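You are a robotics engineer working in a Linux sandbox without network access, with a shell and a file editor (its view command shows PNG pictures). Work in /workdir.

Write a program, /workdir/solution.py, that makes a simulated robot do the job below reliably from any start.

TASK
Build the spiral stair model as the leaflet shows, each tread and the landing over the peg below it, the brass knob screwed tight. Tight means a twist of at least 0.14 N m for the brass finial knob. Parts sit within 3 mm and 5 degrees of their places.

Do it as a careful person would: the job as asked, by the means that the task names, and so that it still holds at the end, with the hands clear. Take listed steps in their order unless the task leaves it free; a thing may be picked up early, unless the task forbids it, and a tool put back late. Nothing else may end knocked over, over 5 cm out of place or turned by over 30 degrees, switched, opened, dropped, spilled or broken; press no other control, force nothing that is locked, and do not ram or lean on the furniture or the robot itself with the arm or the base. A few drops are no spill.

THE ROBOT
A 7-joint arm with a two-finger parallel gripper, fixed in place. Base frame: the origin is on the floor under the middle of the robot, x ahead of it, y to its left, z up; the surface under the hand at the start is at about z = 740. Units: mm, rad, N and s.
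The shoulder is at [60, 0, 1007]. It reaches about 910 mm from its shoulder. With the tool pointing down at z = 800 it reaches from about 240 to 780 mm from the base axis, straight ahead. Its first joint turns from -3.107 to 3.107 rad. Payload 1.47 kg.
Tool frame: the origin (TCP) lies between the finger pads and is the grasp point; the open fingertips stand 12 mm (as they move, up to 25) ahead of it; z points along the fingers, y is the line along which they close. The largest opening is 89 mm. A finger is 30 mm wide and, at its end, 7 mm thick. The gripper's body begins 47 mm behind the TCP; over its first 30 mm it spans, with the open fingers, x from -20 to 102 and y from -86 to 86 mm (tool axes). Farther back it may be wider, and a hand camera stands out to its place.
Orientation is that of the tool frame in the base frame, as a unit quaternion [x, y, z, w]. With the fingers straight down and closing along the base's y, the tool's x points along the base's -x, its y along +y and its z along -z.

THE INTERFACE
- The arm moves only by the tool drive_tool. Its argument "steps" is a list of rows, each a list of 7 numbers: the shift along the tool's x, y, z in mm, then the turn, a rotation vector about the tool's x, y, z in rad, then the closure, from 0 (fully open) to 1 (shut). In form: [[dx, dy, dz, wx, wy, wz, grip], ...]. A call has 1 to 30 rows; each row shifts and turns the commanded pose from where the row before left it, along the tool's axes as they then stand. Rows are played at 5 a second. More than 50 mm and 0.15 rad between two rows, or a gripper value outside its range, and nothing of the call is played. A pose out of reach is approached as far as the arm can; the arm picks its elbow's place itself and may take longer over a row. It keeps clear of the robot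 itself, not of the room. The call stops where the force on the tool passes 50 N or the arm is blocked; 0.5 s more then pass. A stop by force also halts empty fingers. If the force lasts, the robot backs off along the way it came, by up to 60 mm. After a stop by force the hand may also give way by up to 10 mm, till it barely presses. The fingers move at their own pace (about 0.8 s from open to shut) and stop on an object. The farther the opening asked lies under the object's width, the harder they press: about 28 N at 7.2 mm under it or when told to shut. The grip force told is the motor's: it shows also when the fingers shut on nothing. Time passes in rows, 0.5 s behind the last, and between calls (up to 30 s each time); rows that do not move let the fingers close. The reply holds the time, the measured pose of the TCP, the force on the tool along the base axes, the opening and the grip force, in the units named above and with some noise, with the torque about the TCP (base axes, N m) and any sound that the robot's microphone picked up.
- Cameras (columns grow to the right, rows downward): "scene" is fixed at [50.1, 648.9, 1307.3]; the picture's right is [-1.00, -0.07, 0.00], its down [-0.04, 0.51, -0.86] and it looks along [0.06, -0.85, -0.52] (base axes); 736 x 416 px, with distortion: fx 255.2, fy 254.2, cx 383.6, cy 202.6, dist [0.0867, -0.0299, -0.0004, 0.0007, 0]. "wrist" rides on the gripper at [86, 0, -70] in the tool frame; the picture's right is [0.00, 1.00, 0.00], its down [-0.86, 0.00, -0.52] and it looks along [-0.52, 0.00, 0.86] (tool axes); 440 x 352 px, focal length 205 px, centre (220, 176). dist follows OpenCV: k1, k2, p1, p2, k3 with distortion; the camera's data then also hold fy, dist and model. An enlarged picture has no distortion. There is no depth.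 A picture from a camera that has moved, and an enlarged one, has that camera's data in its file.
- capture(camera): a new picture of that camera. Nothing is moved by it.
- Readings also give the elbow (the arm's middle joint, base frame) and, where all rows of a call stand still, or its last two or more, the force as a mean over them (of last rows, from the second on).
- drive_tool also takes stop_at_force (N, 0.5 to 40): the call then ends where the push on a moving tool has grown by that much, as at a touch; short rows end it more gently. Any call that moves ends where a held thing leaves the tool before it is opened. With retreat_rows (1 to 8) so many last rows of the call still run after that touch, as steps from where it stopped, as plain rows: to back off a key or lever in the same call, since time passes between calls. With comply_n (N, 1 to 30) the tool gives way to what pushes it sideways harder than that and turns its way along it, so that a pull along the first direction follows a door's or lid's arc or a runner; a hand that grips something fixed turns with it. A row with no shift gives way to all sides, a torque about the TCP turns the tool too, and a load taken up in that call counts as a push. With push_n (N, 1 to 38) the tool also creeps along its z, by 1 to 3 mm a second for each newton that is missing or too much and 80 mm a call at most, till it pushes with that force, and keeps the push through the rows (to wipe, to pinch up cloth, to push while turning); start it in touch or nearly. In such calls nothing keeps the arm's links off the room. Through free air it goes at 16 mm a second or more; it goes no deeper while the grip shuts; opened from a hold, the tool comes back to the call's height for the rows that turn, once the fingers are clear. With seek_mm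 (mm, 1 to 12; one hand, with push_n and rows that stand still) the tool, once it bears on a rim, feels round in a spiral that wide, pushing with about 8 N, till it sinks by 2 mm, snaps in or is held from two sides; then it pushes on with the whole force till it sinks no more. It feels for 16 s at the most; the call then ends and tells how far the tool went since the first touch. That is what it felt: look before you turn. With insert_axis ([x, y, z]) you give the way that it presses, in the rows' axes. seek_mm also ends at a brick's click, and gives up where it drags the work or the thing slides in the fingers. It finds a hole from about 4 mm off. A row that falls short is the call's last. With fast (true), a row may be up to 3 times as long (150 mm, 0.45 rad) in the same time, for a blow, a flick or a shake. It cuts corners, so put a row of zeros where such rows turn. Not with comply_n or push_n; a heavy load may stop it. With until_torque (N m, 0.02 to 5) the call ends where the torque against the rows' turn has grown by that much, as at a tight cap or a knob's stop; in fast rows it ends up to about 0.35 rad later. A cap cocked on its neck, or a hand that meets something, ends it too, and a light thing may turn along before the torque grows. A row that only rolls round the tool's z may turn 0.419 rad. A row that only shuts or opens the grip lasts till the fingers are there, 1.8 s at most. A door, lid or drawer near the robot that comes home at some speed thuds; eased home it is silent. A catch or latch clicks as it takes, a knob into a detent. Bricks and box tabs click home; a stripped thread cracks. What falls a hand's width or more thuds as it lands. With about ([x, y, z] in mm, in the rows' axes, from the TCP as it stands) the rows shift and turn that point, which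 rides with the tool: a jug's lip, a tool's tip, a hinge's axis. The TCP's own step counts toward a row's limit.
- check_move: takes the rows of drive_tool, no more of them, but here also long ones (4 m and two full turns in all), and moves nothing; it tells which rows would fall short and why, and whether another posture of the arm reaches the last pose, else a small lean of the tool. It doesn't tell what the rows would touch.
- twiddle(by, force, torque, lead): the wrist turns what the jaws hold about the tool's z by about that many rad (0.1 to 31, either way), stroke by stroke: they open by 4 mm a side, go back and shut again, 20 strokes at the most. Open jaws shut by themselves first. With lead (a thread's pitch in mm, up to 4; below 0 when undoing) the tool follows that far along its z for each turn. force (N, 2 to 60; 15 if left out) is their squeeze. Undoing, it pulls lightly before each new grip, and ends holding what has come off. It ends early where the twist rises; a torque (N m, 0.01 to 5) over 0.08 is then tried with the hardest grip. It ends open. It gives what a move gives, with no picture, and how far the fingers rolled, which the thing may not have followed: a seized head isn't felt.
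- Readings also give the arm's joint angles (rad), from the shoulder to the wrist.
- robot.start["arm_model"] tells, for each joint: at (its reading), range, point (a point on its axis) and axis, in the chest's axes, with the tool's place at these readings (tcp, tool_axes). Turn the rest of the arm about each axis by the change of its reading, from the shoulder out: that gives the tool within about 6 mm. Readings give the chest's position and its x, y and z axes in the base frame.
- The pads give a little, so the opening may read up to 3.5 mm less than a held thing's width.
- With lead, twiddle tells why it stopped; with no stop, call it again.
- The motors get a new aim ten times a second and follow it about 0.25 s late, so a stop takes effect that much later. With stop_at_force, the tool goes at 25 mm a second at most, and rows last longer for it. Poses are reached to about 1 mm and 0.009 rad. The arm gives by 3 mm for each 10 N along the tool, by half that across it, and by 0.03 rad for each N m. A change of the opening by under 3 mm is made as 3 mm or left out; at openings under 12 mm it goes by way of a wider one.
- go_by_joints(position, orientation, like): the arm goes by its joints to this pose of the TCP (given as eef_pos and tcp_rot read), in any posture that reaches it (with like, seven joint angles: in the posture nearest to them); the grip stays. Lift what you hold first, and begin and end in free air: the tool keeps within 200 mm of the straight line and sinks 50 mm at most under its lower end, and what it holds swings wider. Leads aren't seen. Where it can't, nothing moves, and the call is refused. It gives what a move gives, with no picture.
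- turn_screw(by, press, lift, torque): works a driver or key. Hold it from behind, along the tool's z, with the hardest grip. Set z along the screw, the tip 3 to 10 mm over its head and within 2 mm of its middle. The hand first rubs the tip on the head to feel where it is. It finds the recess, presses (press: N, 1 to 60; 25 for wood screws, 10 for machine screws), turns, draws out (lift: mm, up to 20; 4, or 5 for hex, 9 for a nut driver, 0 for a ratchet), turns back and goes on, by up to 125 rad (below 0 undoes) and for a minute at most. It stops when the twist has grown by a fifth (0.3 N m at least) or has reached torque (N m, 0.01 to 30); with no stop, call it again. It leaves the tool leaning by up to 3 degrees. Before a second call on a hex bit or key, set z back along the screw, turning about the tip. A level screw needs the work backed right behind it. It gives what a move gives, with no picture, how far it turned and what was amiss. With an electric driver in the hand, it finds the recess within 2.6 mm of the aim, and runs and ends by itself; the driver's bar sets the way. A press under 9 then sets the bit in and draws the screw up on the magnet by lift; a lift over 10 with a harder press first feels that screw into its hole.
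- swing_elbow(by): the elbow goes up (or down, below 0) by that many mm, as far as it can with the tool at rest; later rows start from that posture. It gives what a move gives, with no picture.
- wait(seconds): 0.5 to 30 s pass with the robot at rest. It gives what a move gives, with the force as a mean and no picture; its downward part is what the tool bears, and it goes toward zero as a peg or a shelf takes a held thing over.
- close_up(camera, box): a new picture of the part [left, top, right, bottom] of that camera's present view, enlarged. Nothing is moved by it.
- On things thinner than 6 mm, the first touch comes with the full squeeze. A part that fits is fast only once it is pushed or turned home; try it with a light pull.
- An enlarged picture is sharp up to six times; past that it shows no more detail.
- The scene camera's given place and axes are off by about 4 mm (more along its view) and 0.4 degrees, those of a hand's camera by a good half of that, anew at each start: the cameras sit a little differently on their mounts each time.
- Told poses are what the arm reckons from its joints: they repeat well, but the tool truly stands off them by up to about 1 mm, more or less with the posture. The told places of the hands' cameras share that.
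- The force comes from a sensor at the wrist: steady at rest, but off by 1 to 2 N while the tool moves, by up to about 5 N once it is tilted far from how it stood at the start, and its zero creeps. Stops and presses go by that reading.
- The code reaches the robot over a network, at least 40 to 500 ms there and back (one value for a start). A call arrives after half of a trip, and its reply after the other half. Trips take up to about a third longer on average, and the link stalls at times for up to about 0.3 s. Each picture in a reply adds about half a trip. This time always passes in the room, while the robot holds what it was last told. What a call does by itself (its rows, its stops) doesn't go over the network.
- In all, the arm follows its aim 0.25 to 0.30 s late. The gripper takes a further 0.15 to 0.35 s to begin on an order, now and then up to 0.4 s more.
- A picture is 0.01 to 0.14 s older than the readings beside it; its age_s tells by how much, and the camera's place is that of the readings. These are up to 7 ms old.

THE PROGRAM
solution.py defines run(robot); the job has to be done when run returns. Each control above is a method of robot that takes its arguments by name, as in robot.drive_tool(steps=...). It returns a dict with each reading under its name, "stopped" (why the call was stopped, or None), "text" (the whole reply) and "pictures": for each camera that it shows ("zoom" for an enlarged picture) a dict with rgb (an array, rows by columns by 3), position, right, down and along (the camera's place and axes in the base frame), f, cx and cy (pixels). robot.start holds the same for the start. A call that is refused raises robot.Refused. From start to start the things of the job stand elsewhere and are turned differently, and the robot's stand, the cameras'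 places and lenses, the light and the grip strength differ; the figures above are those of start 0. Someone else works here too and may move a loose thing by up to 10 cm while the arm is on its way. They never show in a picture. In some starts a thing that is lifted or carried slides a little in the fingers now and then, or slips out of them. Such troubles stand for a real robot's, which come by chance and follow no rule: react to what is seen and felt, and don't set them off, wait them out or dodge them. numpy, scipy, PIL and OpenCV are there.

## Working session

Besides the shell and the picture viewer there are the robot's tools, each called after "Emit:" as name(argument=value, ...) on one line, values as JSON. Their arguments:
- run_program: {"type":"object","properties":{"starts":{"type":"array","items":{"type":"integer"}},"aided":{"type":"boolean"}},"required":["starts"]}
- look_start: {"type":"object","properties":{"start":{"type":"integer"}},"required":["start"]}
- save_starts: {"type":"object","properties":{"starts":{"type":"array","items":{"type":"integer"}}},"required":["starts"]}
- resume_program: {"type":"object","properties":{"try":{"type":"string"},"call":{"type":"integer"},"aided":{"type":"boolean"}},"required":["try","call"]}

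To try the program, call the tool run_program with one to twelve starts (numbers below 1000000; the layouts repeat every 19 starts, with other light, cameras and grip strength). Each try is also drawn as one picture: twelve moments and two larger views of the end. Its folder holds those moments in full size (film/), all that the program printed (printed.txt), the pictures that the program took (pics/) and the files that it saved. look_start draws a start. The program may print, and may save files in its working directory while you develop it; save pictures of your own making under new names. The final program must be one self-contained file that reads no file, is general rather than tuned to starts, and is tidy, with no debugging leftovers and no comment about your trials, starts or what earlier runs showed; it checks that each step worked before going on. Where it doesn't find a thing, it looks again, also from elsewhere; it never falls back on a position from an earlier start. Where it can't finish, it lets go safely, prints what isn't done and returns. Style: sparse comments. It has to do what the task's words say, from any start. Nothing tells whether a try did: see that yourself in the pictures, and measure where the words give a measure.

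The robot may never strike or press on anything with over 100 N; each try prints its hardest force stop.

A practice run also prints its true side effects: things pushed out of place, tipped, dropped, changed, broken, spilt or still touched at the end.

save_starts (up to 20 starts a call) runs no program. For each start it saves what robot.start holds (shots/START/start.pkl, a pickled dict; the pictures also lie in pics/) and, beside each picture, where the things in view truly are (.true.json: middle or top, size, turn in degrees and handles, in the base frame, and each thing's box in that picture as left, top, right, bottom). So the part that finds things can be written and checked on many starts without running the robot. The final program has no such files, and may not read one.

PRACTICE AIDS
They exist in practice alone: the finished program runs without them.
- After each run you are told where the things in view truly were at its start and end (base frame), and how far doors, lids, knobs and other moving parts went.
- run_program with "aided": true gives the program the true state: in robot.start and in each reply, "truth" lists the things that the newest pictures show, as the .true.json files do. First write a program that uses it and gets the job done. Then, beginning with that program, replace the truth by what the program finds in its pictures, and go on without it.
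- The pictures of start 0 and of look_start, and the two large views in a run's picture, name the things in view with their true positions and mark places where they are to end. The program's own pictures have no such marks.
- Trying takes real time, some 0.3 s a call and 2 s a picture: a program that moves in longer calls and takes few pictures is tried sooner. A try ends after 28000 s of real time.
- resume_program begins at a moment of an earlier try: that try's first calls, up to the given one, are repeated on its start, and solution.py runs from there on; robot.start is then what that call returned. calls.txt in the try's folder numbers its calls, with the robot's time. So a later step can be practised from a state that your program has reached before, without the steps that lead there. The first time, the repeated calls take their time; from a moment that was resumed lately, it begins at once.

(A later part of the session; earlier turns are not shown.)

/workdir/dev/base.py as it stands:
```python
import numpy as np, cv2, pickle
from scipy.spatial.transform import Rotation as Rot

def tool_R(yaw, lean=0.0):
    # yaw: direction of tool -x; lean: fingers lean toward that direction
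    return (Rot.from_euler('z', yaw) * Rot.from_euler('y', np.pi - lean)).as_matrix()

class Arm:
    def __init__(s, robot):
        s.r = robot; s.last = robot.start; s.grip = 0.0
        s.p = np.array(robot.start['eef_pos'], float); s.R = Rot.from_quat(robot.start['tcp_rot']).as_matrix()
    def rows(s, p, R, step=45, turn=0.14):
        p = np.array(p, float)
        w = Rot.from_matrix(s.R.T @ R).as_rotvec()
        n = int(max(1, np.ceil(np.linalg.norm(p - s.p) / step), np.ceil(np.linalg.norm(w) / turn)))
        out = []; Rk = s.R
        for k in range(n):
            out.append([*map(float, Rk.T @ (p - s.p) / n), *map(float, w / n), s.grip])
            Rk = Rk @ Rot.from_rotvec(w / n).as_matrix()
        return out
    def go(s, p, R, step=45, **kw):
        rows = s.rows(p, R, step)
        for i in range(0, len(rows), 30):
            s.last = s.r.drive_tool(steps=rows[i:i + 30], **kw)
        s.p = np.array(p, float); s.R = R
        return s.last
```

```bash
cd /workdir; ls runs/003_start2 runs/003_start2/*/; cat runs/003_start2/calls.txt; head -30 runs/003_start2/printed.txt; python3 -c "
import cv2,glob,numpy as np
f=sorted(glob.glob('runs/003_start2/pics/*.png'));print(f)
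ims=[cv2.resize(cv2.imread(x),(440,352)) for x in f[2:]]
while len(ims)%3: ims.append(ims[0]*0)
cv2.imwrite('pics/m.png',np.vstack([np.hstack(ims[i:i+3]) for i in range(0,len(ims),3)]))"
```

```text
runs/003_start2:
calls.txt
film
film.png
pics
printed.txt
solution.py

runs/003_start2/film/:
00_0s.png
01_0s.png
02_0s.png
03_5s.png
04_5s.png
05_5s.png
06_5s.png
07_5s.png
08_5s.png
09_7s.png
10_7s.png
11_7s.png

runs/003_start2/pics/:
000_scene.json
000_scene.png
000_wrist.json
000_wrist.png
003_wrist.json
003_wrist.png
004_zoom.json
004_zoom.png
005_zoom.json
005_zoom.png
007_zoom.json
007_zoom.png
008_zoom.json
008_zoom.png
009_zoom.json
009_zoom.png
010_zoom.json
010_zoom.png
011_zoom.json
011_zoom.png
1 1.6 s drive_tool
2 4.0 s drive_tool
3 4.3 s capture
4 4.7 s close_up
5 5.0 s close_up
6 5.4 s close_up
7 5.8 s close_up
8 6.2 s close_up
9 6.5 s close_up
10 6.9 s close_up
time_s: 1.6
eef_pos: [560.0, 240.2, 1099.4]
tcp_rot: [-0.001, 0.989, -0.001, 0.148]
wrist_force: [-0.1, -0.1, 0.0]
ft_torque: [0.02, -0.01, 0.01]
width: 88.8
grip_force: 0.0
joint angles: [0.539, 0.049, -0.037, 1.688, -0.157, 1.148, -2.594]
elbow: [118.2, 33.0, 1297.2]
joints allow a turn about the tool's z of: [5.585, -0.349]
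chest position: [0.1, -0.1, 1007.1]
chest axes: [[1.0, 0.0, 0.0], [0.0, 1.0, 0.0], [0.0, 0.0, 1.0]]
dict_keys(['stopped', 'text', 'time_s', 'eef_pos', 'tcp_rot', 'wrist_force', 'ft_torque', 'width', 'grip_force', 'joint angles', 'elbow', "joints allow a turn about the tool's z of", 'chest position', 'chest axes', 'pictures']) dict_keys([])
time_s: 4.0
eef_pos: [699.3, 240.6, 1030.7]
tcp_rot: [0.001, 0.984, -0.001, 0.175]
wrist_force: [0.2, -0.1, 0.2]
ft_torque: [0.02, 0.04, 0.01]
width: 88.8
grip_force: 0.1
joint angles: [0.442, 0.478, -0.056, 1.328, -0.129, 1.014, -2.695]
elbow: [225.1, 75.1, 1242.8]
joints allow a turn about the tool's z of: [6.283, -0.349]
chest position: [0.1, -0.1, 1007.1]
chest axes: [[1.0, 0.0, 0.0], [0.0, 1.0, 0.0], [0.0, 0.0, 1.0]]
taken
2.00 times; it has an f, cx and cy of its own {'position': array([ 594.5,  241. , 1067.6]), 'right': array([ 0.0039,  1.    , -0.0011]), 'down': array([ 0.6264, -0.0016,  0.7795]), 'along': array([ 0.7795, -0.0037, -0.6264]), 'f': 410.0, 'cx': 220.0, 'cy': 312.0, 'age_s': 0.041, 'rgb': (352, 440, 3)}
2.00 times; it has an f, cx and cy of its own {'position': array([ 594.6,  241. , 1067.7]), 'right': array([ 0.0039,  1.    , -0.0011]), 'down': array([ 0.6264, -0.0016,  0.7795]), 'along': array([ 0.7795, -0.0036, -0.6264]), 'f': 410.0, 'cx': 220.0, 'cy': 152.0, 'age_s': 0.045, 'rgb': (352, 440, 3)}
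4.00 times; it has an f, cx and cy of its own {'position': array([ 594.5,  241. , 1067.7]), 'right': array([ 0.0039,  1.    , -0.0011]), 'down': array([ 0.6264, -0.0016,  0.7795]), 'along': array([ 0.7795, -0.0036, -0.6264]), 'f': 819.9, 'cx': 360.0, 'cy': 464.0, 'age_s': 0.025, 'rgb': (352, 440, 3)}
4.00 times; it has an f, cx and cy of its own {'position': array([ 594.5,  241. , 1067.7]), 'right': array([ 0.0039,  1.    , -0.0011]), 'down': array([ 0.6264, -0.0016,  0.7795]), 'along': array([ 0.7795, -0.0036, -0.6263]), 'f': 819.9, 'cx': 0.0, 'cy': 464.0, 'age_s': 0.039, 'rgb': (352, 440, 3)}
['runs/003_start2/pics/000_scene.png', 'runs/003_start2/pics/000_wrist.png', 'runs/003_start2/pics/003_wrist.png', 'runs/003_start2/pics/004_zoom.png', 'runs/003_start2/pics/005_zoom.png', 'runs/003_start2/pics/007_zoom.png', 'runs/003_start2/pics/008_zoom.png', 'runs/003_start2/pics/009_zoom.png', 'runs/003_start2/pics/010_zoom.png', 'runs/003_start2/pics/011_zoom.png']
```

View /workdir/pics/m.png

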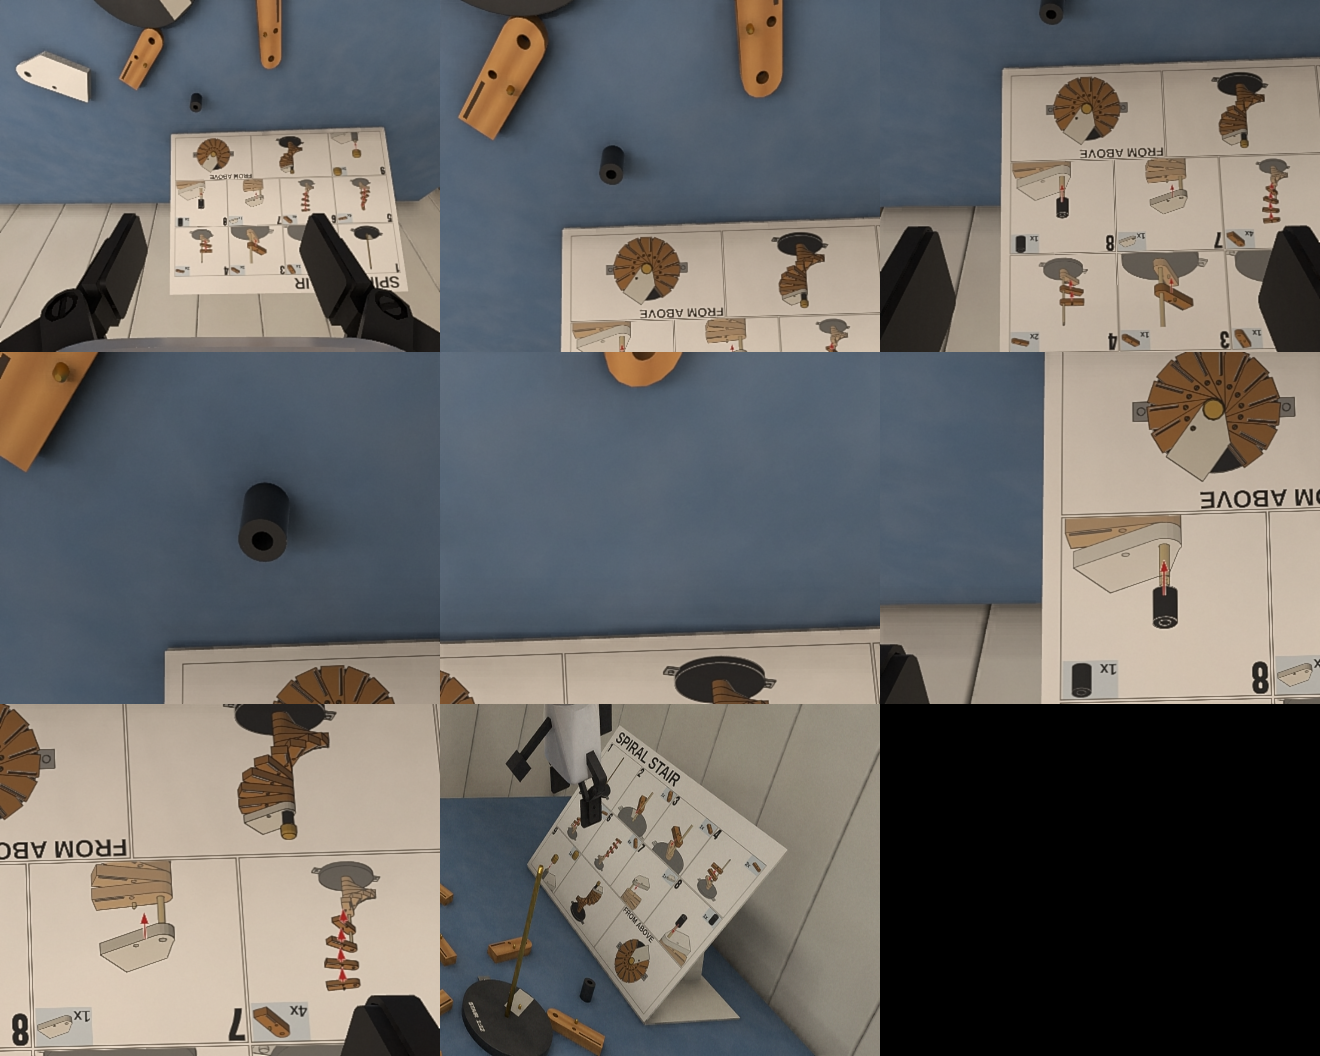

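```bash
cd /workdir; cat >> dev/base.py <<'EOF'

CAM = np.array([86.0, 0, -70]); ALONG = np.array([-0.5176, 0, 0.8556])
def project(pic, P):
    d = np.asarray(P, float) - pic['position']
    z = d @ pic['along']
    return np.stack([pic['cx'] + pic['f'] * (d @ pic['right']) / z, pic['cy'] + pic['f'] * (d @ pic['down']) / z], -1)
def zoom(robot, pic, P, k):
    u, v = project(pic, P); w, h = 220 / k, 176 / k
    u = np.clip(u, w, 440 - w); v = np.clip(v, h, 352 - h)
    return robot.close_up(camera='wrist', box=[float(u - w), float(v - h), float(u + w), float(v + h)])['pictures']['zoom']
EOF
cat dev/base.py > solution.py; cat >> solution.py <<'EOF'

def run(robot):
    a = Arm(robot)
    out = {}
    a.go([600, 330, 1100], tool_R(0, 0.3))
    r = a.go([745, 353, 1020], tool_R(0, 0.6))
    print(r['text'])
    pic = robot.capture(camera='wrist')['pictures']['wrist']
    out['leaf'] = [robot.close_up(camera='wrist', box=[x, y, x + 80, y + 64])['pictures']['zoom'] for y in (60, 124, 188, 252) for x in (100, 180, 260)]
    a.go([560, 330, 1100], tool_R(0, 0.0))
    def views(name, P, specs):
        out[name] = []
        for yaw, lean, back, h, k in specs:
            R = tool_R(yaw, lean)
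            cam = np.array(P) + [-back * np.cos(yaw), -back * np.sin(yaw), h]
            r = a.go(cam - R @ CAM, R)
            print(name, r['eef_pos'], r['joint angles'], r['stopped'])
            pic = robot.capture(camera='wrist')['pictures']['wrist']
            out[name].append(pic); out[name].append(zoom(robot, pic, P, k))
    views('tread', [363, 402, 755], [(0, 0, 0, 170, 2.8), (0, 0, 100, 140, 2.8), (-1.0, 0, 0, 170, 2.8), (-1.0, 0, 100, 130, 2.8), (-2.0, 0, 100, 130, 2.8)])
    views('knob', [348, 307, 750], [(-2.0, 0, 0, 170, 6), (-2.0, 0, 120, 130, 6), (-1.0, 0, 0, 170, 6), (-1.0, 0.4, 170, 110, 6)])
    a.go([450, 200, 1100], tool_R(-1.0, 0.0))
    views('base', [590, 100, 760], [(-1.0, 0, 150, 380, 2.5), (-1.0, 0, 0, 380, 2.5), (-2.0, 0, 100, 380, 2.5), (-3.0, 0, 50, 380, 2.5)])
    views('landing', [742, -14, 755], [(-3.0, 0, 0, 380, 6),(-2.0, 0, 0, 380, 6), (-1.0, 0, 0, 380, 6)])
    views('sleeve', [789, 198, 760], [(-1.0, 0, 0, 380, 6)])
    pickle.dump(out, open('out.pkl', 'wb'))
EOF
```

```text
(no output)
```

Emit:
run_program(starts=[2])

```text
start 2: the program ran to its end; ended at 60 s after 68 calls; force stops 0; side effects: none; picture: runs/004_start2/film.png
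truly, at the start (base frame, mm): stair tread middle [408.0, 82.0, 751.0], turned -11.0 degrees; stair tread middle [384.0, -38.0, 751.0], turned -89.0 degrees; stair tread middle [363.0, 402.0, 751.0], turned -147.0 degrees; stair tread middle [521.0, -184.0, 751.0], turned 47.0 degrees; stair tread middle [537.0, 325.0, 751.0], turned -75.0 degrees; stair tread middle [555.0, -48.0, 751.0], turned 119.0 degrees; stair tread middle [722.0, 126.0, 751.0], turned -42.0 degrees; stair tread middle [616.0, -286.0, 751.0], turned -137.0 degrees; stair tread middle [688.0, 305.0, 751.0], turned -167.0 degrees; stair tread middle [467.0, 174.0, 751.0], turned 26.0 degrees; stair tread middle [584.0, 485.0, 751.0], turned -59.0 degrees; stair tread middle [741.0, -191.0, 751.0], turned 136.0 degrees; stair landing middle [742.0, -14.0, 747.0], turned 64.0 degrees; newel sleeve middle [789.0, 198.0, 754.0], turned -88.0 degrees; brass finial knob middle [348.0, 307.0, 750.0], turned 3.0 degrees
truly, at the end (base frame, mm): stair tread middle [408.0, 82.0, 751.0], turned -11.0 degrees; stair tread middle [384.0, -38.0, 751.0], turned -89.0 degrees; stair tread middle [330.0, 489.0, 751.0], turned -179.0 degrees; stair tread middle [521.0, -184.0, 751.0], turned 47.0 degrees; stair tread middle [537.0, 325.0, 751.0], turned -75.0 degrees; stair tread middle [555.0, -48.0, 751.0], turned 119.0 degrees; stair tread middle [722.0, 126.0, 751.0], turned -42.0 degrees; stair tread middle [616.0, -286.0, 751.0], turned -137.0 degrees; stair tread middle [688.0, 305.0, 751.0], turned -167.0 degrees; stair tread middle [467.0, 174.0, 751.0], turned 26.0 degrees; stair tread middle [741.0, -191.0, 751.0], turned 136.0 degrees; stair landing middle [742.0, -14.0, 747.0], turned 64.0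 degrees; newel sleeve middle [789.0, 198.0, 754.0], turned -88.0 degrees; brass finial knob middle [348.0, 307.0, 750.0], turned 3.0 degrees
time_s: 3.7
eef_pos: [744.7, 353.4, 1019.8]
tcp_rot: [0.001, 0.956, 0.001, 0.295]
wrist_force: [0.3, -0.2, 0.3]
ft_torque: [0.03, 0.06, 0.01]
width: 88.8
grip_force: 0.1
joint angles: [0.574, 0.717, -0.049, 1.082, -0.356, 0.848, -2.426]
elbow: [256.1, 124.1, 1192.8]
joints allow a turn about the tool's z of: [5.934, -0.698]
chest position: [0.1, -0.1, 1007.1]
chest axes: [[1.0, 0.0, 0.0001], [0.0, 1.0, 0.0], [-0.0001, 0.0, 1.0]]
tread [449.2, 403.2, 855.9] [0.7, 0.417, 0.117, 1.824, -0.063, 0.899, -2.297] None
tread [349.2, 402.0, 825.1] [0.777, 0.283, 0.176, 2.129, -0.077, 0.73, -2.138] None
tread [409.3, 330.2, 854.8] [0.728, 0.183, 0.026, 2.161, 0.003, 0.796, -1.386] None
tread [355.6, 414.0, 814.9] [0.911, 0.339, 0.042, 2.077, -0.024, 0.723, -1.171] None
tread [368.8, 415.7, 814.8] [1.021, 0.367, -0.093, 2.037, 0.049, 0.742, -0.244] None
knob [312.5, 229.5, 849.6] [0.948, -0.244, -0.215, 2.665, -0.082, 0.714, -0.342] None
knob [362.1, 338.0, 809.7] [0.995, 0.202, -0.152, 2.297, 0.051, 0.644, -0.339] None
knob [394.9, 234.5, 849.8] [0.796, -0.019, -0.185, 2.435, 0.0, 0.724, -1.529] None
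knob [313.2, 360.7, 829.1] [1.127, 0.257, -0.017, 2.143, -0.408, 0.995, -0.766] None
base [555.1, 155.6, 1070.6] [0.672, 0.15, -0.407, 1.576, 0.063, 1.428, -1.881] None
base [635.7, 29.2, 1069.4] [0.449, 0.408, -0.546, 1.271, 0.208, 1.518, -2.211] None
base [596.9, 114.2, 1069.4] [0.703, 0.293, -0.604, 1.431, 0.162, 1.468, -1.044] None
base [555.1, 96.2, 1069.5] [0.892, 0.115, -0.75, 1.644, 0.079, 1.414, -0.007] None
landing [657.7, -25.3, 1064.7] [0.419, 0.56, -0.74, 1.122, 0.37, 1.59, -0.38] None
landing [704.9, -91.7, 1064.2] [-0.169, 0.897, 0.113, 0.417, -0.089, 1.82, -1.262] None
landing [704.8, -91.4, 1063.7] [-0.168, 0.899, 0.113, 0.419, -0.089, 1.82, -1.26] None
sleeve [704.7, -91.2, 1063.8] [-0.168, 0.899, 0.113, 0.419, -0.089, 1.82, -1.26] None
```

```bash
cd /workdir; ls runs/004_start2; cat > dev/mont.py <<'EOF'
import cv2, numpy as np
def mont(ims, cols, path, scale=1):
    ims = [i['rgb'] if isinstance(i, dict) else i for i in ims]
    h = max(i.shape[0] for i in ims); w = max(i.shape[1] for i in ims)
    out = []
    for i in ims:
        if i.ndim == 2: i = np.dstack([i] * 3)
        c = np.zeros((h, w, 3), np.uint8); c[:i.shape[0], :i.shape[1]] = i; out.append(c)
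    while len(out) % cols: out.append(out[0] * 0)
    m = np.vstack([np.hstack(out[i:i + cols]) for i in range(0, len(out), cols)])
    if scale != 1: m = cv2.resize(m, None, fx=scale, fy=scale, interpolation=cv2.INTER_AREA if scale < 1 else cv2.INTER_CUBIC)
    cv2.imwrite(path, m[:, :, ::-1])
EOF
python3 -c "
import sys,pickle;sys.path.insert(0,'dev')
from mont import *
o=pickle.load(open('runs/004_start2/out.pkl','rb'))
mont([p['rgb'][::-1,::-1] for p in o['leaf'][::-1]],3,'pics/leaf.png')
mont(o['knob'][1::2]+o['base'][1::2]+o['landing'][1::2]+o['tread'][0:1],3,'pics/m.png')
"
```

```text
calls.txt
film
film.png
out.pkl
pics
printed.txt
solution.py
```

View /workdir/pics/leaf.png

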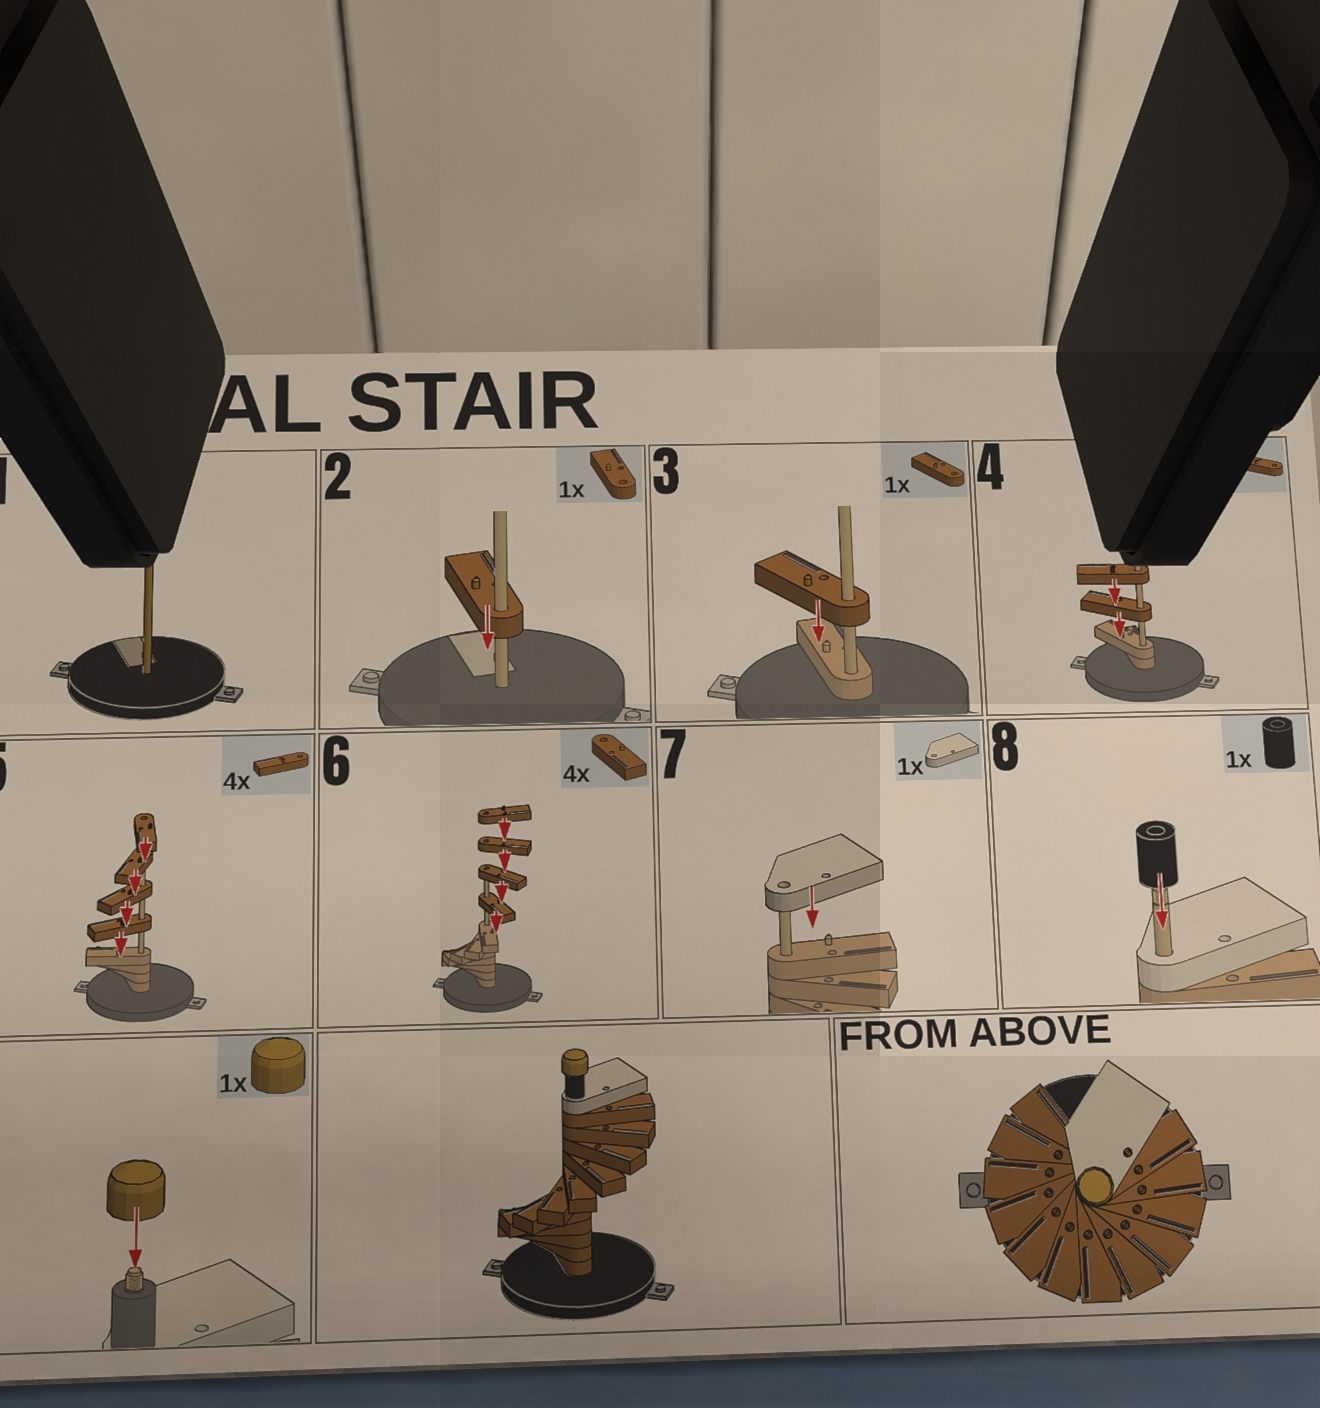

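View /workdir/pics/m.png

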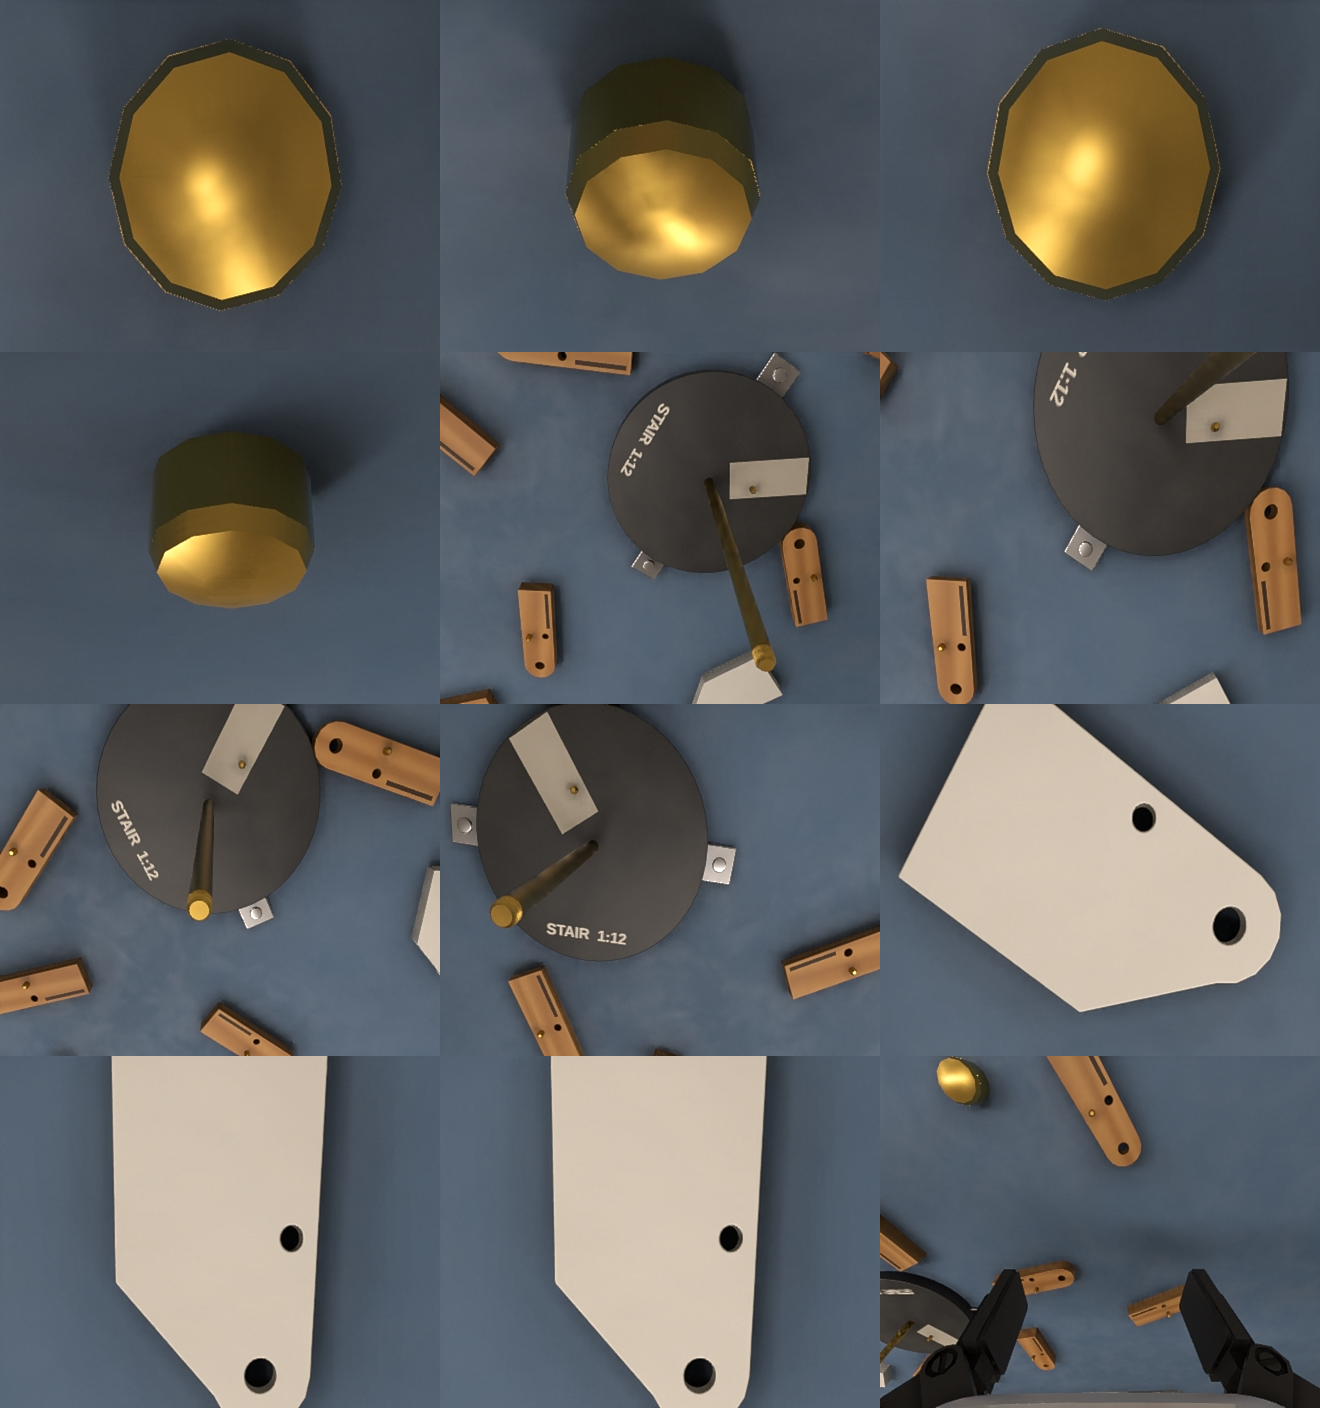

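```bash
cd /workdir; python3 -c "
import json,pickle,numpy as np
for i in range(19):
    d=json.load(open(f'shots/{i}/pics/000_scene.true.json'))['things']
    L=sorted([(round(float(np.hypot(t['centre'][0]-60,t['centre'][1]))),t['name'].split()[-1],round((t['yaw']-np.degrees(np.arctan2(t['centre'][1],t['centre'][0]-60))+180)%360-180)) for t in d])[::-1]
    print(i,[l for l in L if l[0]>690], 'near',L[-1])
"
cat dev/base.py > solution.py; cat >> solution.py <<'EOF'

def run(robot):
    a = Arm(robot)
    out = {}
    def where(name, near):
        r = robot.capture(camera='scene')
        T = [t for t in r['truth']['things'] if name in t['name']] if isinstance(r['truth'], dict) else [t for t in r['truth'] if name in t['name']]
        T.sort(key=lambda t: np.linalg.norm(np.array(t['centre'][:2]) - near[:2]))
        return np.array(T[0]['centre'])
    def views(name, P, specs):
        out.setdefault(name, [])
        for yaw, lean, back, h, k in specs:
            R = tool_R(yaw, lean)
            cam = np.array(P) + [-back * np.cos(yaw), -back * np.sin(yaw), h]
            r = a.go(cam - R @ CAM, R)
            print(name, r['eef_pos'], r['joint angles'], r['stopped'])
            robot.wait(seconds=0.5)
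            pic = robot.capture(camera='wrist')['pictures']['wrist']
            out[name].append(zoom(robot, pic, P, k))
    print(robot.start['truth'].keys() if isinstance(robot.start['truth'], dict) else 'list')
    a.go([400, 300, 1000], tool_R(-0.5, 0))
    a.go([363, 402, 830], tool_R(-0.5, 0))
    P = where('tread', np.array([363, 402])); P[2] = 755
    views('tread', P, [(-0.5, -0.3, 0, 170, 2.6), (-0.5, 0, 100, 150, 2.8), (-1.5, -0.3, 0, 170, 2.6), (-1.5, 0, 100, 150, 2.8), (-2.5, 0, 100, 150, 2.8),(-2.5, 0.4, 170, 110, 3)])
    a.go([400, 300, 1100], tool_R(-1.0, 0))
    B = np.array([612, 75, 985.])
    views('tip', B, [(-1.0, 0, 60, 150, 6), (-1.0, 0.5, 170, 90, 6), (-2, 0, 60, 150, 6), (-0.3, 0.9, 190, 0, 6)])
    out['hand'] = []
    a.go([400, 0, 1100], tool_R(-0.3, 0))
    for yaw, g in ((-0.3, 0), (-0.3, 0.7), (-1.1, 0.7), (-1.9, 0.7), (-1.9, 0), (-1.9, 1.0)):
        a.grip = g
        a.go([430, -250, 900], tool_R(yaw - 0.9, 0)); robot.wait(seconds=1.0)
        r = robot.capture(camera='scene'); sc = r['pictures']['scene']
        u, v = project(sc, [410, -240, 1040])
        z = robot.close_up(camera='scene', box=[float(u - 100), float(v - 100), float(u + 100), float(v + 100)])
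        w = robot.capture(camera='wrist')
        out['hand'].append((z['pictures']['zoom'], w['pictures']['wrist'], {k: v for k, v in w.items() if k not in ('pictures', 'truth')}))
        print(w['width'], w['eef_pos'], w['joint angles'])
    pickle.dump(out, open('out.pkl', 'wb'))
EOF
```

```text
0 [(727, 'tread', -44)] near (413, 'tread', 120)
1 [(762, 'sleeve', 117), (736, 'landing', -169), (712, 'tread', -78)] near (347, 'tread', -111)
2 [(755, 'sleeve', -103), (714, 'tread', -102), (707, 'tread', 152), (698, 'tread', 167)] near (326, 'tread', -82)
3 [(770, 'sleeve', 18), (760, 'tread', -1), (729, 'tread', -116), (721, 'tread', -164), (709, 'tread', -162), (706, 'landing', -113)] near (330, 'tread', 62)
4 [(774, 'knob', -178), (752, 'landing', -74), (722, 'tread', -33), (702, 'tread', 101), (697, 'tread', -148), (692, 'tread', 34)] near (363, 'tread', 55)
5 [(825, 'sleeve', -34), (776, 'tread', 88), (701, 'tread', 158)] near (343, 'tread', -10)
6 [(811, 'landing', -97), (804, 'tread', -172), (753, 'sleeve', 119), (738, 'knob', 48), (695, 'tread', 134)] near (394, 'tread', 60)
7 [(827, 'landing', -178), (730, 'tread', 173), (722, 'knob', 22), (706, 'tread', 57), (703, 'tread', 20)] near (359, 'tread', -70)
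8 [(792, 'tread', -76), (785, 'tread', 65), (774, 'tread', -62), (748, 'sleeve', -35)] near (414, 'tread', 78)
9 [(769, 'tread', 149), (742, 'knob', 27), (734, 'tread', 131), (722, 'tread', 85), (699, 'sleeve', 79)] near (318, 'tread', 95)
10 [(786, 'tread', 63), (783, 'tread', 93), (754, 'knob', 57), (697, 'tread', 63)] near (364, 'tread', 139)
11 [(801, 'tread', -172), (746, 'landing', 66)] near (294, 'tread', 52)
12 [(774, 'tread', -63), (752, 'tread', -38), (725, 'tread', -5), (722, 'knob', -11)] near (348, 'tread', -18)
13 [(824, 'tread', 56), (777, 'tread', -116), (747, 'knob', -86), (728, 'tread', -107), (706, 'tread', -175)] near (412, 'tread', -77)
14 [(855, 'tread', 65), (808, 'sleeve', -74), (699, 'tread', -8), (698, 'landing', 159)] near (290, 'tread', -122)
15 [(859, 'knob', -127), (822, 'landing', 34), (789, 'tread', 33), (725, 'tread', -158), (708, 'tread', -47), (704, 'sleeve', 123)] near (293, 'tread', -92)
16 [(806, 'landing', -149), (792, 'tread', 159), (729, 'tread', 101), (708, 'tread', 62), (706, 'tread', 139)] near (321, 'tread', -79)
17 [(772, 'tread', 113), (761, 'tread', -10), (761, 'knob', 86), (719, 'tread', -41), (717, 'tread', 48)] near (388, 'landing', 158)
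18 [(860, 'tread', -129), (812, 'landing', -117), (795, 'tread', -126), (729, 'tread', -176), (717, 'knob', -114), (711, 'tread', -93), (705, 'tread', -132)] near (346, 'tread', -120)
```

Emit:
run_program(starts=[2], aided=true)

```text
start 2: the program crashed; ended at 56 s after 50 calls; force stops 0; side effects: none; picture: runs/005_start2/film.png
truly, at the start (base frame, mm): stair tread middle [408.0, 82.0, 751.0], turned -11.0 degrees; stair tread middle [384.0, -38.0, 751.0], turned -89.0 degrees; stair tread middle [363.0, 402.0, 751.0], turned -147.0 degrees; stair tread middle [521.0, -184.0, 751.0], turned 47.0 degrees; stair tread middle [537.0, 325.0, 751.0], turned -75.0 degrees; stair tread middle [555.0, -48.0, 751.0], turned 119.0 degrees; stair tread middle [722.0, 126.0, 751.0], turned -42.0 degrees; stair tread middle [616.0, -286.0, 751.0], turned -137.0 degrees; stair tread middle [688.0, 305.0, 751.0], turned -167.0 degrees; stair tread middle [467.0, 174.0, 751.0], turned 26.0 degrees; stair tread middle [584.0, 485.0, 751.0], turned -59.0 degrees; stair tread middle [741.0, -191.0, 751.0], turned 136.0 degrees; stair landing middle [742.0, -14.0, 747.0], turned 64.0 degrees; newel sleeve middle [789.0, 198.0, 754.0], turned -88.0 degrees; brass finial knob middle [348.0, 307.0, 750.0], turned 3.0 degrees
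truly, at the end (base frame, mm): stair tread middle [408.0, 82.0, 751.0], turned -11.0 degrees; stair tread middle [384.0, -38.0, 751.0], turned -89.0 degrees; stair tread middle [363.0, 402.0, 751.0], turned -147.0 degrees; stair tread middle [521.0, -184.0, 751.0], turned 47.0 degrees; stair tread middle [537.0, 325.0, 751.0], turned -75.0 degrees; stair tread middle [555.0, -48.0, 751.0], turned 119.0 degrees; stair tread middle [616.0, -286.0, 751.0], turned -137.0 degrees; stair tread middle [467.0, 174.0, 751.0], turned 26.0 degrees; stair tread middle [584.0, 485.0, 751.0], turned -59.0 degrees; stair tread middle [741.0, -191.0, 751.0], turned 136.0 degrees; stair landing middle [742.0, -14.0, 747.0], turned 64.0 degrees; brass finial knob middle [348.0, 307.0, 750.0], turned 3.0 degrees
list
tread [416.2, 374.6, 833.2] [0.482, 0.41, 0.246, 1.922, 0.232, 0.941, -2.082] None
tread [350.3, 409.5, 834.6] [0.742, 0.29, 0.22, 2.089, -0.086, 0.77, -1.625] None
tread [368.0, 340.6, 832.9] [0.592, 0.091, 0.194, 2.426, 0.482, 0.473, -1.272] None
tread [362.6, 416.3, 835.3] [0.862, 0.318, 0.086, 2.039, -0.04, 0.785, -0.667] None
tread [374.0, 410.6, 835.2] [0.962, 0.323, -0.045, 2.03, 0.017, 0.785, 0.264] None
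tread [414.1, 440.4, 834.1] [0.867, 0.803, -0.016, 1.229, 0.094, 1.503, 0.187] None
tip [627.0, 53.6, 1064.3] [0.33, 0.349, -0.311, 1.328, 0.112, 1.485, -2.119] None
tip [579.6, 127.3, 1054.3] [0.658, 0.106, -0.236, 1.751, -0.49, 1.248, -1.571] None
tip [602.1, 52.3, 1063.9] [0.407, 0.25, -0.368, 1.468, 0.093, 1.443, -1.108] None
tip [534.8, 99.6, 1007.8] [0.564, -0.319, -0.239, 2.496, -1.346, 0.548, -1.468] None
Traceback (most recent call last):
  File "solution.py", line 74, in run
    print(w['width'], w['eef_pos'], w['joint angles'])
          ~^^^^^^^^^
KeyError: 'width'
```

```bash
cd /workdir; sed -i "s/; robot.wait(seconds=1.0)$/; st = robot.wait(seconds=1.0)/; s/{k: v for k, v in w.items() if/{k: v for k, v in st.items() if/; s/print(w\['width'\], w\['eef_pos'\], w\['joint angles'\])/print(st['width'], st['eef_pos'], st['joint angles'])/" solution.py; sed -i "s/(-2.5, 0.4, 170, 110, 3)/(-1.0, 0.4, 170, 110, 3)/" solution.py; python3 - <<'EOF'
s=open('/workdir/solution.py').read()
s=s.replace("    pickle.dump(out","""    for yaw in (-0.3, 0.0, 0.2, 0.4, 0.6):
        R = tool_R(yaw - 0.6, 0)
        a.grip = 0
    a.go([500, 0, 1050], tool_R(-1.0, 0))
    print(robot.check_move(steps=[[0,0,0,0,0,-0.1,0]]*20)['text'])
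    for k in range(10):
        r = robot.drive_tool(steps=[[0,0,0,0,0,-0.14,0]]); print(r['joint angles'], r['stopped'], r['time_s'], r['elbow'], r["joints allow a turn about the tool's z of"], Rot.from_quat(r['tcp_rot']).as_matrix()[:2,0])
    pickle.dump(out""")
open('/workdir/solution.py','w').write(s)
EOF
```

```text
(no output)
```

Emit:
run_program(starts=[2], aided=true)

```text
start 2: the program ran to its end; ended at 95 s after 87 calls; force stops 0; side effects: none; picture: runs/006_start2/film.png
truly, at the start (base frame, mm): stair tread middle [408.0, 82.0, 751.0], turned -11.0 degrees; stair tread middle [384.0, -38.0, 751.0], turned -89.0 degrees; stair tread middle [363.0, 402.0, 751.0], turned -147.0 degrees; stair tread middle [521.0, -184.0, 751.0], turned 47.0 degrees; stair tread middle [537.0, 325.0, 751.0], turned -75.0 degrees; stair tread middle [555.0, -48.0, 751.0], turned 119.0 degrees; stair tread middle [722.0, 126.0, 751.0], turned -42.0 degrees; stair tread middle [616.0, -286.0, 751.0], turned -137.0 degrees; stair tread middle [688.0, 305.0, 751.0], turned -167.0 degrees; stair tread middle [467.0, 174.0, 751.0], turned 26.0 degrees; stair tread middle [584.0, 485.0, 751.0], turned -59.0 degrees; stair tread middle [741.0, -191.0, 751.0], turned 136.0 degrees; stair landing middle [742.0, -14.0, 747.0], turned 64.0 degrees; newel sleeve middle [789.0, 198.0, 754.0], turned -88.0 degrees; brass finial knob middle [348.0, 307.0, 750.0], turned 3.0 degrees
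truly, at the end (base frame, mm): stair tread middle [408.0, 82.0, 751.0], turned -11.0 degrees; stair tread middle [384.0, -38.0, 751.0], turned -89.0 degrees; stair tread middle [363.0, 402.0, 751.0], turned -147.0 degrees; stair tread middle [521.0, -184.0, 751.0], turned 47.0 degrees; stair tread middle [537.0, 325.0, 751.0], turned -75.0 degrees; stair tread middle [555.0, -48.0, 751.0], turned 119.0 degrees; stair tread middle [722.0, 126.0, 751.0], turned -42.0 degrees; stair tread middle [616.0, -286.0, 751.0], turned -137.0 degrees; stair tread middle [688.0, 305.0, 751.0], turned -167.0 degrees; stair tread middle [467.0, 174.0, 751.0], turned 26.0 degrees; stair tread middle [584.0, 485.0, 751.0], turned -59.0 degrees; stair tread middle [741.0, -191.0, 751.0], turned 136.0 degrees; stair landing middle [742.0, -14.0, 747.0], turned 64.0 degrees; newel sleeve middle [789.0, 198.0, 754.0], turned -88.0 degrees; brass finial knob middle [348.0, 307.0, 750.0], turned 3.0 degrees
473, 0.469, -1.26] None
tread [362.0, 416.3, 834.9] [0.866, 0.316, 0.082, 2.044, -0.037, 0.78, -0.672] None
tread [374.6, 410.9, 835.0] [0.967, 0.328, -0.051, 2.023, 0.017, 0.792, 0.262] None
tread [329.0, 456.6, 833.6] [1.079, 0.522, 0.106, 1.724, -0.415, 1.168, -0.75] None
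tip [626.9, 54.4, 1065.2] [0.312, 0.347, -0.286, 1.323, 0.099, 1.489, -2.11] None
tip [579.8, 127.0, 1055.0] [0.635, 0.108, -0.209, 1.747, -0.501, 1.253, -1.559] None
tip [602.0, 52.6, 1064.1] [0.466, 0.257, -0.44, 1.466, 0.106, 1.447, -1.114] None
tip [534.5, 99.7, 1008.3] [0.572, -0.323, -0.246, 2.496, -1.349, 0.553, -1.459] None
88.8 [430.7, -249.0, 900.0] [0.845, 0.07, -1.449, 2.234, 0.087, 0.904, -2.599]
26.6 [430.7, -249.0, 900.0] [0.845, 0.07, -1.449, 2.234, 0.087, 0.904, -2.599]
26.6 [430.5, -248.8, 900.1] [0.878, 0.059, -1.48, 2.238, 0.073, 0.899, -1.789]
26.6 [430.3, -249.0, 899.4] [0.927, 0.215, -1.559, 2.234, 0.271, 0.92, -1.14]
88.8 [430.3, -249.0, 899.4] [0.927, 0.215, -1.559, 2.234, 0.271, 0.92, -1.14]
0.0 [430.3, -249.0, 899.4] [0.927, 0.215, -1.559, 2.234, 0.271, 0.92, -1.14]
would fall short: row 10, 11, 12, 13, 14, 15, 16, 17, 18, 19, 20 (row 10: joint 1, 3, 7 at its end (1 is at the shoulder); short by 0.0 mm and 0.087 rad; another posture of the arm reaches the last pose)
[1.92, 0.311, -2.07, 1.939, 0.278, 1.365, -2.51] None 85.4 [80.9, 77.8, 1294.0] [6.283, -0.524] [-0.65026802  0.75970488]
[1.941, 0.297, -2.086, 1.939, 0.264, 1.361, -2.642] None 86.4 [80.0, 73.1, 1295.0] [6.283, -0.524] [-0.75219025  0.65894334]
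[1.99, 0.274, -2.119, 1.939, 0.239, 1.356, -2.758] None 87.4 [79.0, 67.1, 1295.9] [6.283, -0.349] [-0.83528207  0.54981832]
[2.009, 0.265, -2.131, 1.939, 0.229, 1.356, -2.892] None 88.4 [79.1, 63.9, 1296.9] [6.283, -0.175] [-0.90495398  0.42549532]
[2.025, 0.257, -2.143, 1.937, 0.22, 1.354, -3.021] None 89.3 [78.9, 61.9, 1298.0] [6.283, 0.0] [-0.95501034  0.2965132 ]
[2.471, 0.164, -2.522, 1.948, 0.098, 1.33, -3.061] None 90.4 [74.9, 27.0, 1302.8] [6.283, 0.0] [-0.98720325  0.15945462]
[3.061, 0.133, -3.061, 1.951, 0.002, 1.319, -3.058] None 91.7 [73.0, 3.1, 1303.8] [6.109, 0.0] [-0.99646324  0.08391804]
[3.06, 0.133, -3.06, 1.951, 0.003, 1.321, -3.058] None 92.7 [73.0, 3.1, 1303.8] [6.109, 0.0] [-0.99646324  0.08391804]
[3.06, 0.133, -3.06, 1.951, 0.003, 1.321, -3.058] None 93.7 [73.0, 3.1, 1303.8] [6.109, 0.0] [-0.99646324  0.08391804]
[3.058, 0.133, -3.06, 1.951, 0.003, 1.321, -3.06] None 94.7 [73.0, 3.1, 1303.8] [6.109, 0.0] [-0.99646321  0.08392263]
```

```bash
cd /workdir; python3 -c "
import sys,pickle;sys.path.insert(0,'dev')
from mont import *
o=pickle.load(open('runs/006_start2/out.pkl','rb'))
mont(o['tread']+o['tip']+[o['hand'][1][1],o['hand'][5][1]],3,'pics/m.png')
mont([h[0] for h in o['hand']],3,'pics/m2.png')
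"
```

```text
(no output)
```

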